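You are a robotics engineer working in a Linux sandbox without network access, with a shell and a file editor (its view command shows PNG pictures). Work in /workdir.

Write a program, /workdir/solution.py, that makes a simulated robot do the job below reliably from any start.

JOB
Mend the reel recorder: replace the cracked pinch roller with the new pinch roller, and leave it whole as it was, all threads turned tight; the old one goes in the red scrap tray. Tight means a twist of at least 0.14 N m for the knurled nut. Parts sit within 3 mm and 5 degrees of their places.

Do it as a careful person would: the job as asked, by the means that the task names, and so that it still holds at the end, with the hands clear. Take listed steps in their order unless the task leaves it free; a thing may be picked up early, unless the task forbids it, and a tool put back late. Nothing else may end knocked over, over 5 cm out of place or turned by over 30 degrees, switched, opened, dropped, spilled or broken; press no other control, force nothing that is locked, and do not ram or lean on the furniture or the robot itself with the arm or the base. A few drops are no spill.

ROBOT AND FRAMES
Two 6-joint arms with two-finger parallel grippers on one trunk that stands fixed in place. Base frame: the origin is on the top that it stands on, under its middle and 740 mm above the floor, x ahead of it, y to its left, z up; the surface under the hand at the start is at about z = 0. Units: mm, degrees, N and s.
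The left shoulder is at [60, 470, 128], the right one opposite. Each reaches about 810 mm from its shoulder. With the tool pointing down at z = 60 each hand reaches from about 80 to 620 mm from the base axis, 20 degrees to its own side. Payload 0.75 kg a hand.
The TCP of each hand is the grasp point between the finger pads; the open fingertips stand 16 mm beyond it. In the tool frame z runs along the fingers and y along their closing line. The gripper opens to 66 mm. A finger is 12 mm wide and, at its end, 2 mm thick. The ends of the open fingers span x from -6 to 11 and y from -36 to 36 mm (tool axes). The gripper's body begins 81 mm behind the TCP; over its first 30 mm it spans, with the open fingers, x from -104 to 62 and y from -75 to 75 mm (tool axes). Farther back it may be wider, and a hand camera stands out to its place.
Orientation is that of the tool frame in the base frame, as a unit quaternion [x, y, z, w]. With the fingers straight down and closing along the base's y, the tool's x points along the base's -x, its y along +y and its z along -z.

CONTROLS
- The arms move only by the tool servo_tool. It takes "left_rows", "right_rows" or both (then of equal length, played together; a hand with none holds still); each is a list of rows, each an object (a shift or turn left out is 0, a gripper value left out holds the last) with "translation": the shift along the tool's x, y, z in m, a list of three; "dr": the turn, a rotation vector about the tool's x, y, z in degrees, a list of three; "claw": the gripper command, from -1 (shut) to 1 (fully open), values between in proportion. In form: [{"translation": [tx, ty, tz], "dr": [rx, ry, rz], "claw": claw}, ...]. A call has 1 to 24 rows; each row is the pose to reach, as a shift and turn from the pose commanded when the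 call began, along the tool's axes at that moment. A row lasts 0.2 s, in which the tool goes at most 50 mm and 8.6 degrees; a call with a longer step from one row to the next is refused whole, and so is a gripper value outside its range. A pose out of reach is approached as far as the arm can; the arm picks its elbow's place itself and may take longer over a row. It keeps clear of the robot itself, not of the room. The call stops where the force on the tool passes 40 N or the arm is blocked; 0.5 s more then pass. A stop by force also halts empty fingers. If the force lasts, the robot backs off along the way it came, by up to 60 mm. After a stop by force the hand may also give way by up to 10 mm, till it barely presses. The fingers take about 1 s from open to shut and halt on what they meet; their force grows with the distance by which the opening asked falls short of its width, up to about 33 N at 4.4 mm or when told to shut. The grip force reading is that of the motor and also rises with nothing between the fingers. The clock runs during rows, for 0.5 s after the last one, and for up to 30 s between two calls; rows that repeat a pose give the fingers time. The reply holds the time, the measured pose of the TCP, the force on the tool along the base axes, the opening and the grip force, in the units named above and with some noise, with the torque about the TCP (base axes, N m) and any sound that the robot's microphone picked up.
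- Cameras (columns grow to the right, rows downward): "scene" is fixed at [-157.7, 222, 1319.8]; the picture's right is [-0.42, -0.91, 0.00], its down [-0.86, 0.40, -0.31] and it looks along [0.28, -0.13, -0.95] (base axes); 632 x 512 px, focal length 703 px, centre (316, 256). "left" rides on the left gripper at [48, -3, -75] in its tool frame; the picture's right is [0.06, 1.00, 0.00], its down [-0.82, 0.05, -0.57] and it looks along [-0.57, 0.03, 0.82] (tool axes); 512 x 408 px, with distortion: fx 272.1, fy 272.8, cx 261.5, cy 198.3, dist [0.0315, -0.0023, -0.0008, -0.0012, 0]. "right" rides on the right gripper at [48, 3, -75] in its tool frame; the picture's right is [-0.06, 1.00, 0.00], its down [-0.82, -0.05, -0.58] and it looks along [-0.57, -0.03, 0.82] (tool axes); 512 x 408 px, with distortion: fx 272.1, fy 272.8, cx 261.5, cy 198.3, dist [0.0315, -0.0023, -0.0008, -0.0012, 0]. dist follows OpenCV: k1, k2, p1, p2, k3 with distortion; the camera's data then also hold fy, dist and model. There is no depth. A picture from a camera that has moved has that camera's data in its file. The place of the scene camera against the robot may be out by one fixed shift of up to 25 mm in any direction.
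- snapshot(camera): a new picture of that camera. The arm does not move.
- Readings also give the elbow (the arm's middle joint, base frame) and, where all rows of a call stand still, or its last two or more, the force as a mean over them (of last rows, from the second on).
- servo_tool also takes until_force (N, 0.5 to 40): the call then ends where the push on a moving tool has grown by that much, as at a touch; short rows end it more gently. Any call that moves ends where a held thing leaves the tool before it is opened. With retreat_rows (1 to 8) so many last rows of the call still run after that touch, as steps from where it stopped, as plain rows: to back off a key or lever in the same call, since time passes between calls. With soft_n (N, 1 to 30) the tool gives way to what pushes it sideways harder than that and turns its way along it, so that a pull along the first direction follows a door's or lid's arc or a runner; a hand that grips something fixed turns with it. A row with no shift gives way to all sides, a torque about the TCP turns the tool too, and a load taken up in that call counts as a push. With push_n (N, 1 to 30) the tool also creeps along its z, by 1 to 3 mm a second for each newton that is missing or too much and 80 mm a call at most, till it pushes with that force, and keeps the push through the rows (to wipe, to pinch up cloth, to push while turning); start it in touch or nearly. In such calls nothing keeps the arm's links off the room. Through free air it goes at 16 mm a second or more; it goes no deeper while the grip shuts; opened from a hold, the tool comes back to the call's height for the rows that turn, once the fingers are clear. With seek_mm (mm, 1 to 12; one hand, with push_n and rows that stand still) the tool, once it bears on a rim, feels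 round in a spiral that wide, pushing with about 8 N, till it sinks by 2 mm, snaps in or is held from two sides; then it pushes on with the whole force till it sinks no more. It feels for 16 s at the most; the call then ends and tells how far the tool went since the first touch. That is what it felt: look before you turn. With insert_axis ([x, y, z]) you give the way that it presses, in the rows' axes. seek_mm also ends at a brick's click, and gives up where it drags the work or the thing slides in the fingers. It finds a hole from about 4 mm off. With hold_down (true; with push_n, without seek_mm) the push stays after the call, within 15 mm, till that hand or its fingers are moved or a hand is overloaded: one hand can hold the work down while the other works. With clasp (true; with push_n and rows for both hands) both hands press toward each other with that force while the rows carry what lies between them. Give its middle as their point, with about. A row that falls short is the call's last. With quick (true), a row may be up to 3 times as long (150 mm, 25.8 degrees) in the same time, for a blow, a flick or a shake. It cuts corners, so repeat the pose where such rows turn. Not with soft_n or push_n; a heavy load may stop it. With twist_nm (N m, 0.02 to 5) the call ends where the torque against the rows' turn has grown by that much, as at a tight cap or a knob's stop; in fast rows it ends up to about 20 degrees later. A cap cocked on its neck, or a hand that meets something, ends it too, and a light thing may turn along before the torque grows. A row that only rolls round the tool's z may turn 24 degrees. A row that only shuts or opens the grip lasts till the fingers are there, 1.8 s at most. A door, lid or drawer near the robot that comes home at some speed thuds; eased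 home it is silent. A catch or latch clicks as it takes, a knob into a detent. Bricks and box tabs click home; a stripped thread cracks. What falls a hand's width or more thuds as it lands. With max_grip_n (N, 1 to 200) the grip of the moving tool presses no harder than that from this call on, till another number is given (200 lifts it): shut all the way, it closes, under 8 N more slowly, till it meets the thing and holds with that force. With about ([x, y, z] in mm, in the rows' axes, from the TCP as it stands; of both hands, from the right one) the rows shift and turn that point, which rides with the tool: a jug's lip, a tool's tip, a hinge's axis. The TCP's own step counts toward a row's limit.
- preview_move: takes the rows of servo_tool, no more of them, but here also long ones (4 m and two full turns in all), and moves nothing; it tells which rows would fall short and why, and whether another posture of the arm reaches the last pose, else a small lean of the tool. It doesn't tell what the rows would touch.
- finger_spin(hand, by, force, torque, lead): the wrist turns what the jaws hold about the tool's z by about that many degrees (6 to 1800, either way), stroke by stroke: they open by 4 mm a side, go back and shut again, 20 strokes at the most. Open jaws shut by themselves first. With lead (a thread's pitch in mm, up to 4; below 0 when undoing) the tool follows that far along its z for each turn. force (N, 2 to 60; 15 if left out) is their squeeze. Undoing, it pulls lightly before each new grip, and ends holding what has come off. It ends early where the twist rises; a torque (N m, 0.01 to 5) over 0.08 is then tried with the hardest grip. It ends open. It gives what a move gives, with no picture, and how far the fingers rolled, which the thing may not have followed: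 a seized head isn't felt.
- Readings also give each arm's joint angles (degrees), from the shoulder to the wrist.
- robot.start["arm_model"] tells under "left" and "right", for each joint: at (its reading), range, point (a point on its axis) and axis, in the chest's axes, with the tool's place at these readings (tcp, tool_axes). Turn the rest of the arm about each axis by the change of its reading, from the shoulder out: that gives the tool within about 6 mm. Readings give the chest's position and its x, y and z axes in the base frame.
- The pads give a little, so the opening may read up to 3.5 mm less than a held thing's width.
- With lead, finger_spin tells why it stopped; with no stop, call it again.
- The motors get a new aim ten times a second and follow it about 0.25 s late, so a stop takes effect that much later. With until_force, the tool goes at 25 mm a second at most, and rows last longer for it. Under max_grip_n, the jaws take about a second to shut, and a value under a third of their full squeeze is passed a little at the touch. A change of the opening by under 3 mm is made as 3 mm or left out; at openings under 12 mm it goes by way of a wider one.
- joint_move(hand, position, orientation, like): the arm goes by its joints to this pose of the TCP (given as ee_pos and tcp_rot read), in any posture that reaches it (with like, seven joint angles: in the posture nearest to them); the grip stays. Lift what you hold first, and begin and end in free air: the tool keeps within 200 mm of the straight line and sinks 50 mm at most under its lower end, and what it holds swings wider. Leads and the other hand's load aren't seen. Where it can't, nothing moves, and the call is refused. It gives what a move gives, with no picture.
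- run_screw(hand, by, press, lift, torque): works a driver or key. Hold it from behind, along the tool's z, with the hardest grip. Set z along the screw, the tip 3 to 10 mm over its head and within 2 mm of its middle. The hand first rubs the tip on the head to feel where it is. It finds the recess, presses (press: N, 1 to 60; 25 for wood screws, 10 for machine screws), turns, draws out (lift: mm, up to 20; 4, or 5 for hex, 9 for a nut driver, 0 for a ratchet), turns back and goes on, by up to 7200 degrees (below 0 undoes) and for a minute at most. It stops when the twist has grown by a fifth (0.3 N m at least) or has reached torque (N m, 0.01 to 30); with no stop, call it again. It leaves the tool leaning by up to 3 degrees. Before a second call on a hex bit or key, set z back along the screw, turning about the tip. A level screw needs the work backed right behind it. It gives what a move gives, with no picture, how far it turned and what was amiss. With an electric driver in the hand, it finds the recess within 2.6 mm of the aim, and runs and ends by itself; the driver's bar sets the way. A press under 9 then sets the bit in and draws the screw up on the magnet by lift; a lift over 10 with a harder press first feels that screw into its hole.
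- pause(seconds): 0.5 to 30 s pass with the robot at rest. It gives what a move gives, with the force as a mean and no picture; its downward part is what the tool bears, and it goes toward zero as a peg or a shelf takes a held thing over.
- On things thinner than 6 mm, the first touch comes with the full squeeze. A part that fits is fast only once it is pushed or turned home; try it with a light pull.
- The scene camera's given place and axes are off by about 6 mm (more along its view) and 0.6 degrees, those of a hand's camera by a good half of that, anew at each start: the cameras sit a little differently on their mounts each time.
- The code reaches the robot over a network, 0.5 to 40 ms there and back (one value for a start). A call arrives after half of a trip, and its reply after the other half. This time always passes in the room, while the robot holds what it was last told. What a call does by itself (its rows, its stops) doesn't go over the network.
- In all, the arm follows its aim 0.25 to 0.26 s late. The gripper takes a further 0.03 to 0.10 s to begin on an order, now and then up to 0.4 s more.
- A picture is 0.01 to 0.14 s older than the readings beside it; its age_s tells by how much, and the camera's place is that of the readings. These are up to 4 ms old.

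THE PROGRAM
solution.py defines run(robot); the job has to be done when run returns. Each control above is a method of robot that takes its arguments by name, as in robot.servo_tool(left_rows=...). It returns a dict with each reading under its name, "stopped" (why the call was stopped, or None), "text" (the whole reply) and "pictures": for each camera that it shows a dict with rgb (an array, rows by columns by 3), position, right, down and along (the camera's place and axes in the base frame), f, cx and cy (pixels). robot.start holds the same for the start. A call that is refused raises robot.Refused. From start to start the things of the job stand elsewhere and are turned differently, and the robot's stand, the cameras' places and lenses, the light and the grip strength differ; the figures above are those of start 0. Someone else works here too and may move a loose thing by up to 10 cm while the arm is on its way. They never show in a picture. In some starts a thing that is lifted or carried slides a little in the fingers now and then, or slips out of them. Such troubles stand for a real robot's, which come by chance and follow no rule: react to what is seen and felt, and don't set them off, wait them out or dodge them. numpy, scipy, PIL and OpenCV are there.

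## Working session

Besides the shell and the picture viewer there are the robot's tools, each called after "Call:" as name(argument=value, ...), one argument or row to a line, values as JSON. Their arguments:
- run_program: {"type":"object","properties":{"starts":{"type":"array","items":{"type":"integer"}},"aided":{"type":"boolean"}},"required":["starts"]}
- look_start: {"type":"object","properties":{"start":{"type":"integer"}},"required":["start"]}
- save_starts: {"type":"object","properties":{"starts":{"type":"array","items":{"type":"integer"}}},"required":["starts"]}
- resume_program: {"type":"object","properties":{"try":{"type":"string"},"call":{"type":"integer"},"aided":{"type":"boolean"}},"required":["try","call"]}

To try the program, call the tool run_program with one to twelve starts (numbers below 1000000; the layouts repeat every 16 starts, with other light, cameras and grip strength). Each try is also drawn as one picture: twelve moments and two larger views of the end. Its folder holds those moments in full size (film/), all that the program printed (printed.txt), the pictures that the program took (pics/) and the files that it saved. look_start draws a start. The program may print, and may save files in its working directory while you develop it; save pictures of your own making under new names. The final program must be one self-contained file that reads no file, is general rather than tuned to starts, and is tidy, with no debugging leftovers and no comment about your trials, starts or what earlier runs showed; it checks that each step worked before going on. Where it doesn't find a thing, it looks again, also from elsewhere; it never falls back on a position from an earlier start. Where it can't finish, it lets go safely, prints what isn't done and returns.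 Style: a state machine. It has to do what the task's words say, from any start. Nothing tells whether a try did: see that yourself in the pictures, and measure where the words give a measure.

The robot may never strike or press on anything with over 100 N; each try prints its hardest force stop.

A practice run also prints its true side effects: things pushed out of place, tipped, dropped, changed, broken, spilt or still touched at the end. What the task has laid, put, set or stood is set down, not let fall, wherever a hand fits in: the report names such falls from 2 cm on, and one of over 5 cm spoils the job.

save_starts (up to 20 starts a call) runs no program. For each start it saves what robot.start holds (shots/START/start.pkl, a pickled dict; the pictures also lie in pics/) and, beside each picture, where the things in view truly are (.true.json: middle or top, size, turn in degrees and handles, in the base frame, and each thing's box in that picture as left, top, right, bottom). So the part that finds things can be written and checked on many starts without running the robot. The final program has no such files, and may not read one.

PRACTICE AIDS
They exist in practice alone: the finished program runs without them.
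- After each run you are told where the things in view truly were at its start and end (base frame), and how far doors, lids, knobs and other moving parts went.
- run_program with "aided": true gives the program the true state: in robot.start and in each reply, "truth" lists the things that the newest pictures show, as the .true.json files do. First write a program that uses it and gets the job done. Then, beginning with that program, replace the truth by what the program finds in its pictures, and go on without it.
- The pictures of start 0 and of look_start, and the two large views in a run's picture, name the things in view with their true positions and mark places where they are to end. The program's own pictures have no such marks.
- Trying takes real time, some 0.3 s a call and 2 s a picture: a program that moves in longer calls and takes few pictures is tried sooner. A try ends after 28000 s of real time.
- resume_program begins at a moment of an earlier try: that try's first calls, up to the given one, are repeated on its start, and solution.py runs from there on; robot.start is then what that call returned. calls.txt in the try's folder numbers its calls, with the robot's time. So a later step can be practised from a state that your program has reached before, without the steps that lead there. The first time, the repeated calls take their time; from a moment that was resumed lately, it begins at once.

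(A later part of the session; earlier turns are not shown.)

View /workdir/v/a.png

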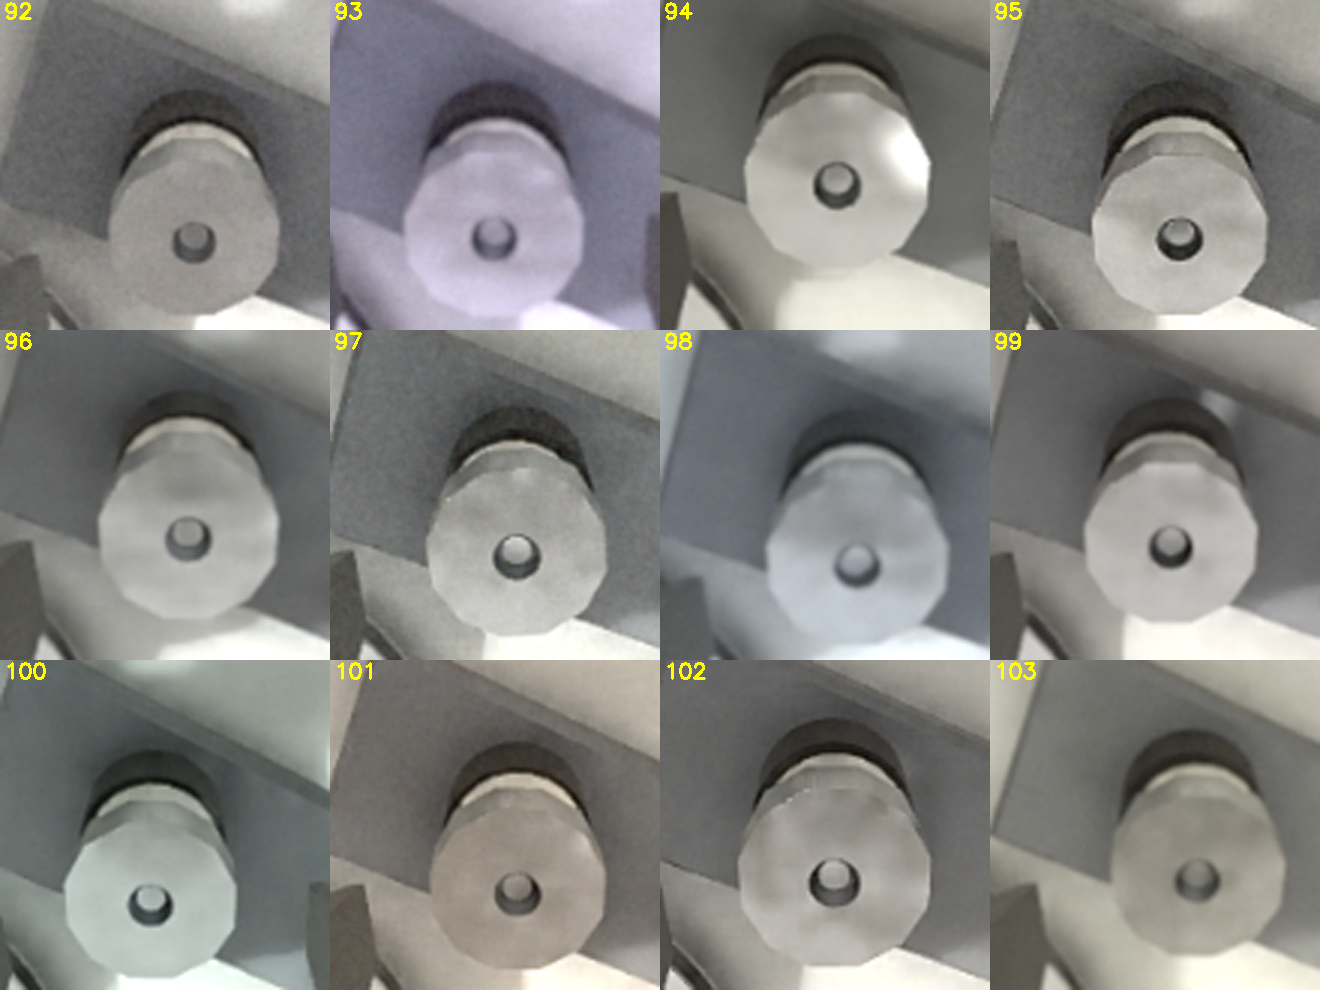

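View /workdir/v/b.png

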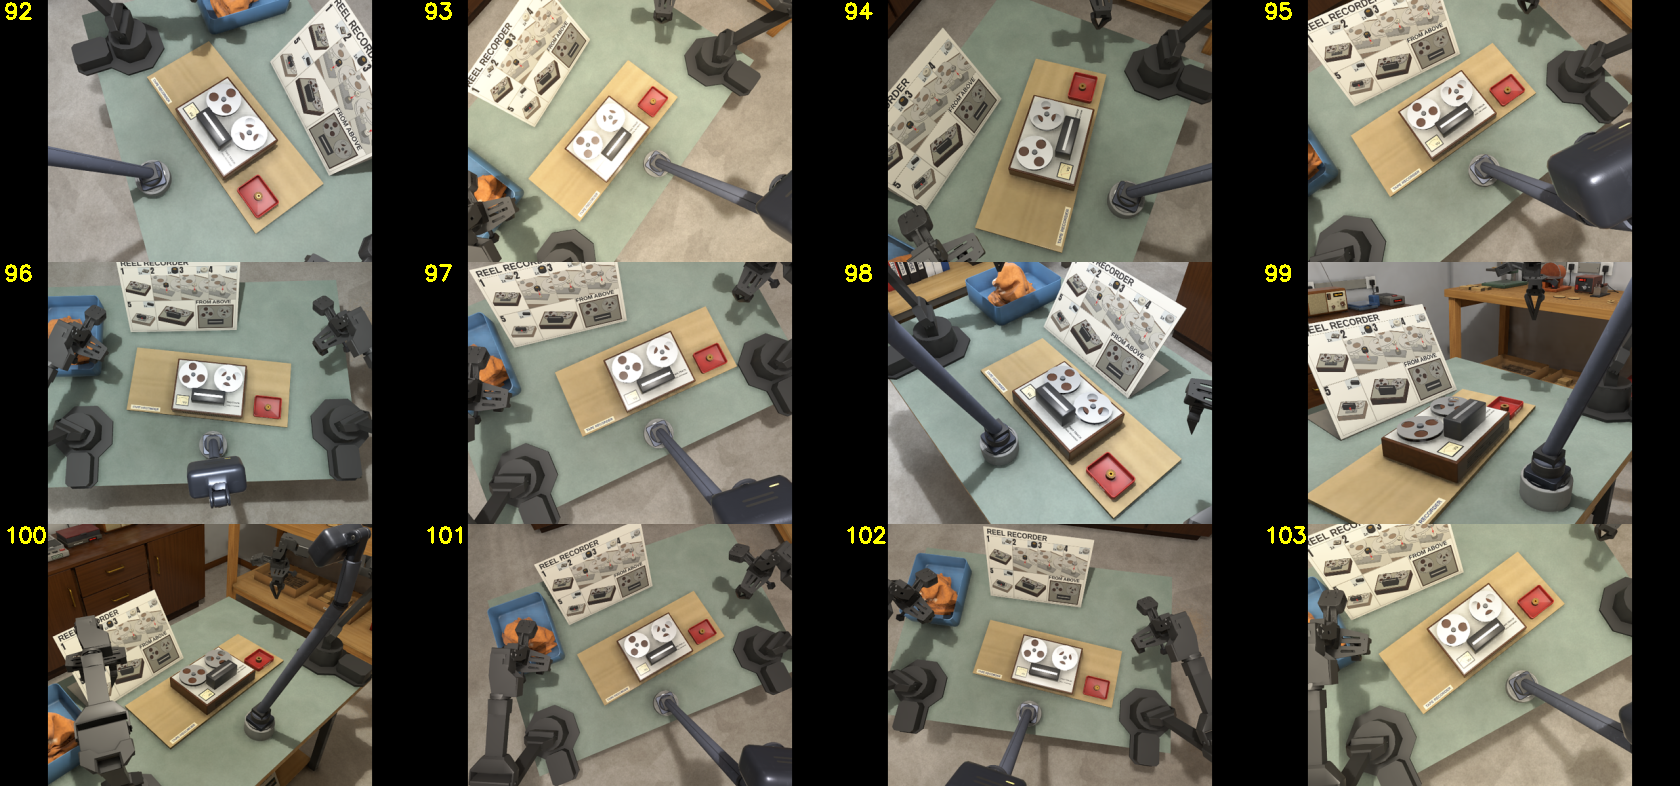

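```bash
cd /workdir; cmp solution.py runs/060_start103/solution.py && echo "solution.py is the tested program"; grep -c "Trouble\|Not done" runs/060_start*/printed.txt | tr '\n' ' '; grep -n "^import\|^from\|print(" solution.py
```

```text
solution.py is the tested program
runs/060_start100/printed.txt:0 runs/060_start101/printed.txt:0 runs/060_start102/printed.txt:0 runs/060_start103/printed.txt:0 runs/060_start92/printed.txt:0 runs/060_start93/printed.txt:0 runs/060_start94/printed.txt:0 runs/060_start95/printed.txt:0 runs/060_start96/printed.txt:0 runs/060_start97/printed.txt:0 runs/060_start98/printed.txt:0 runs/060_start99/printed.txt:0 8:from collections import Counter
9:from enum import Enum
10:from itertools import combinations, product
12:import cv2
13:import numpy as np
14:from scipy.ndimage import gaussian_filter, map_coordinates
15:from scipy.spatial.transform import Rotation
1936:                print(f"Trouble in the step '{self.state.value}': {trouble}.")
1947:            print(f"Further trouble: {trouble}.")
2053:        print(f"The knurled nut is turned tight, with {max(stiff):.2f} N m.")
2100:        print("Not done: " + "; ".join(left) + "." if left else "The recorder is mended.")
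```

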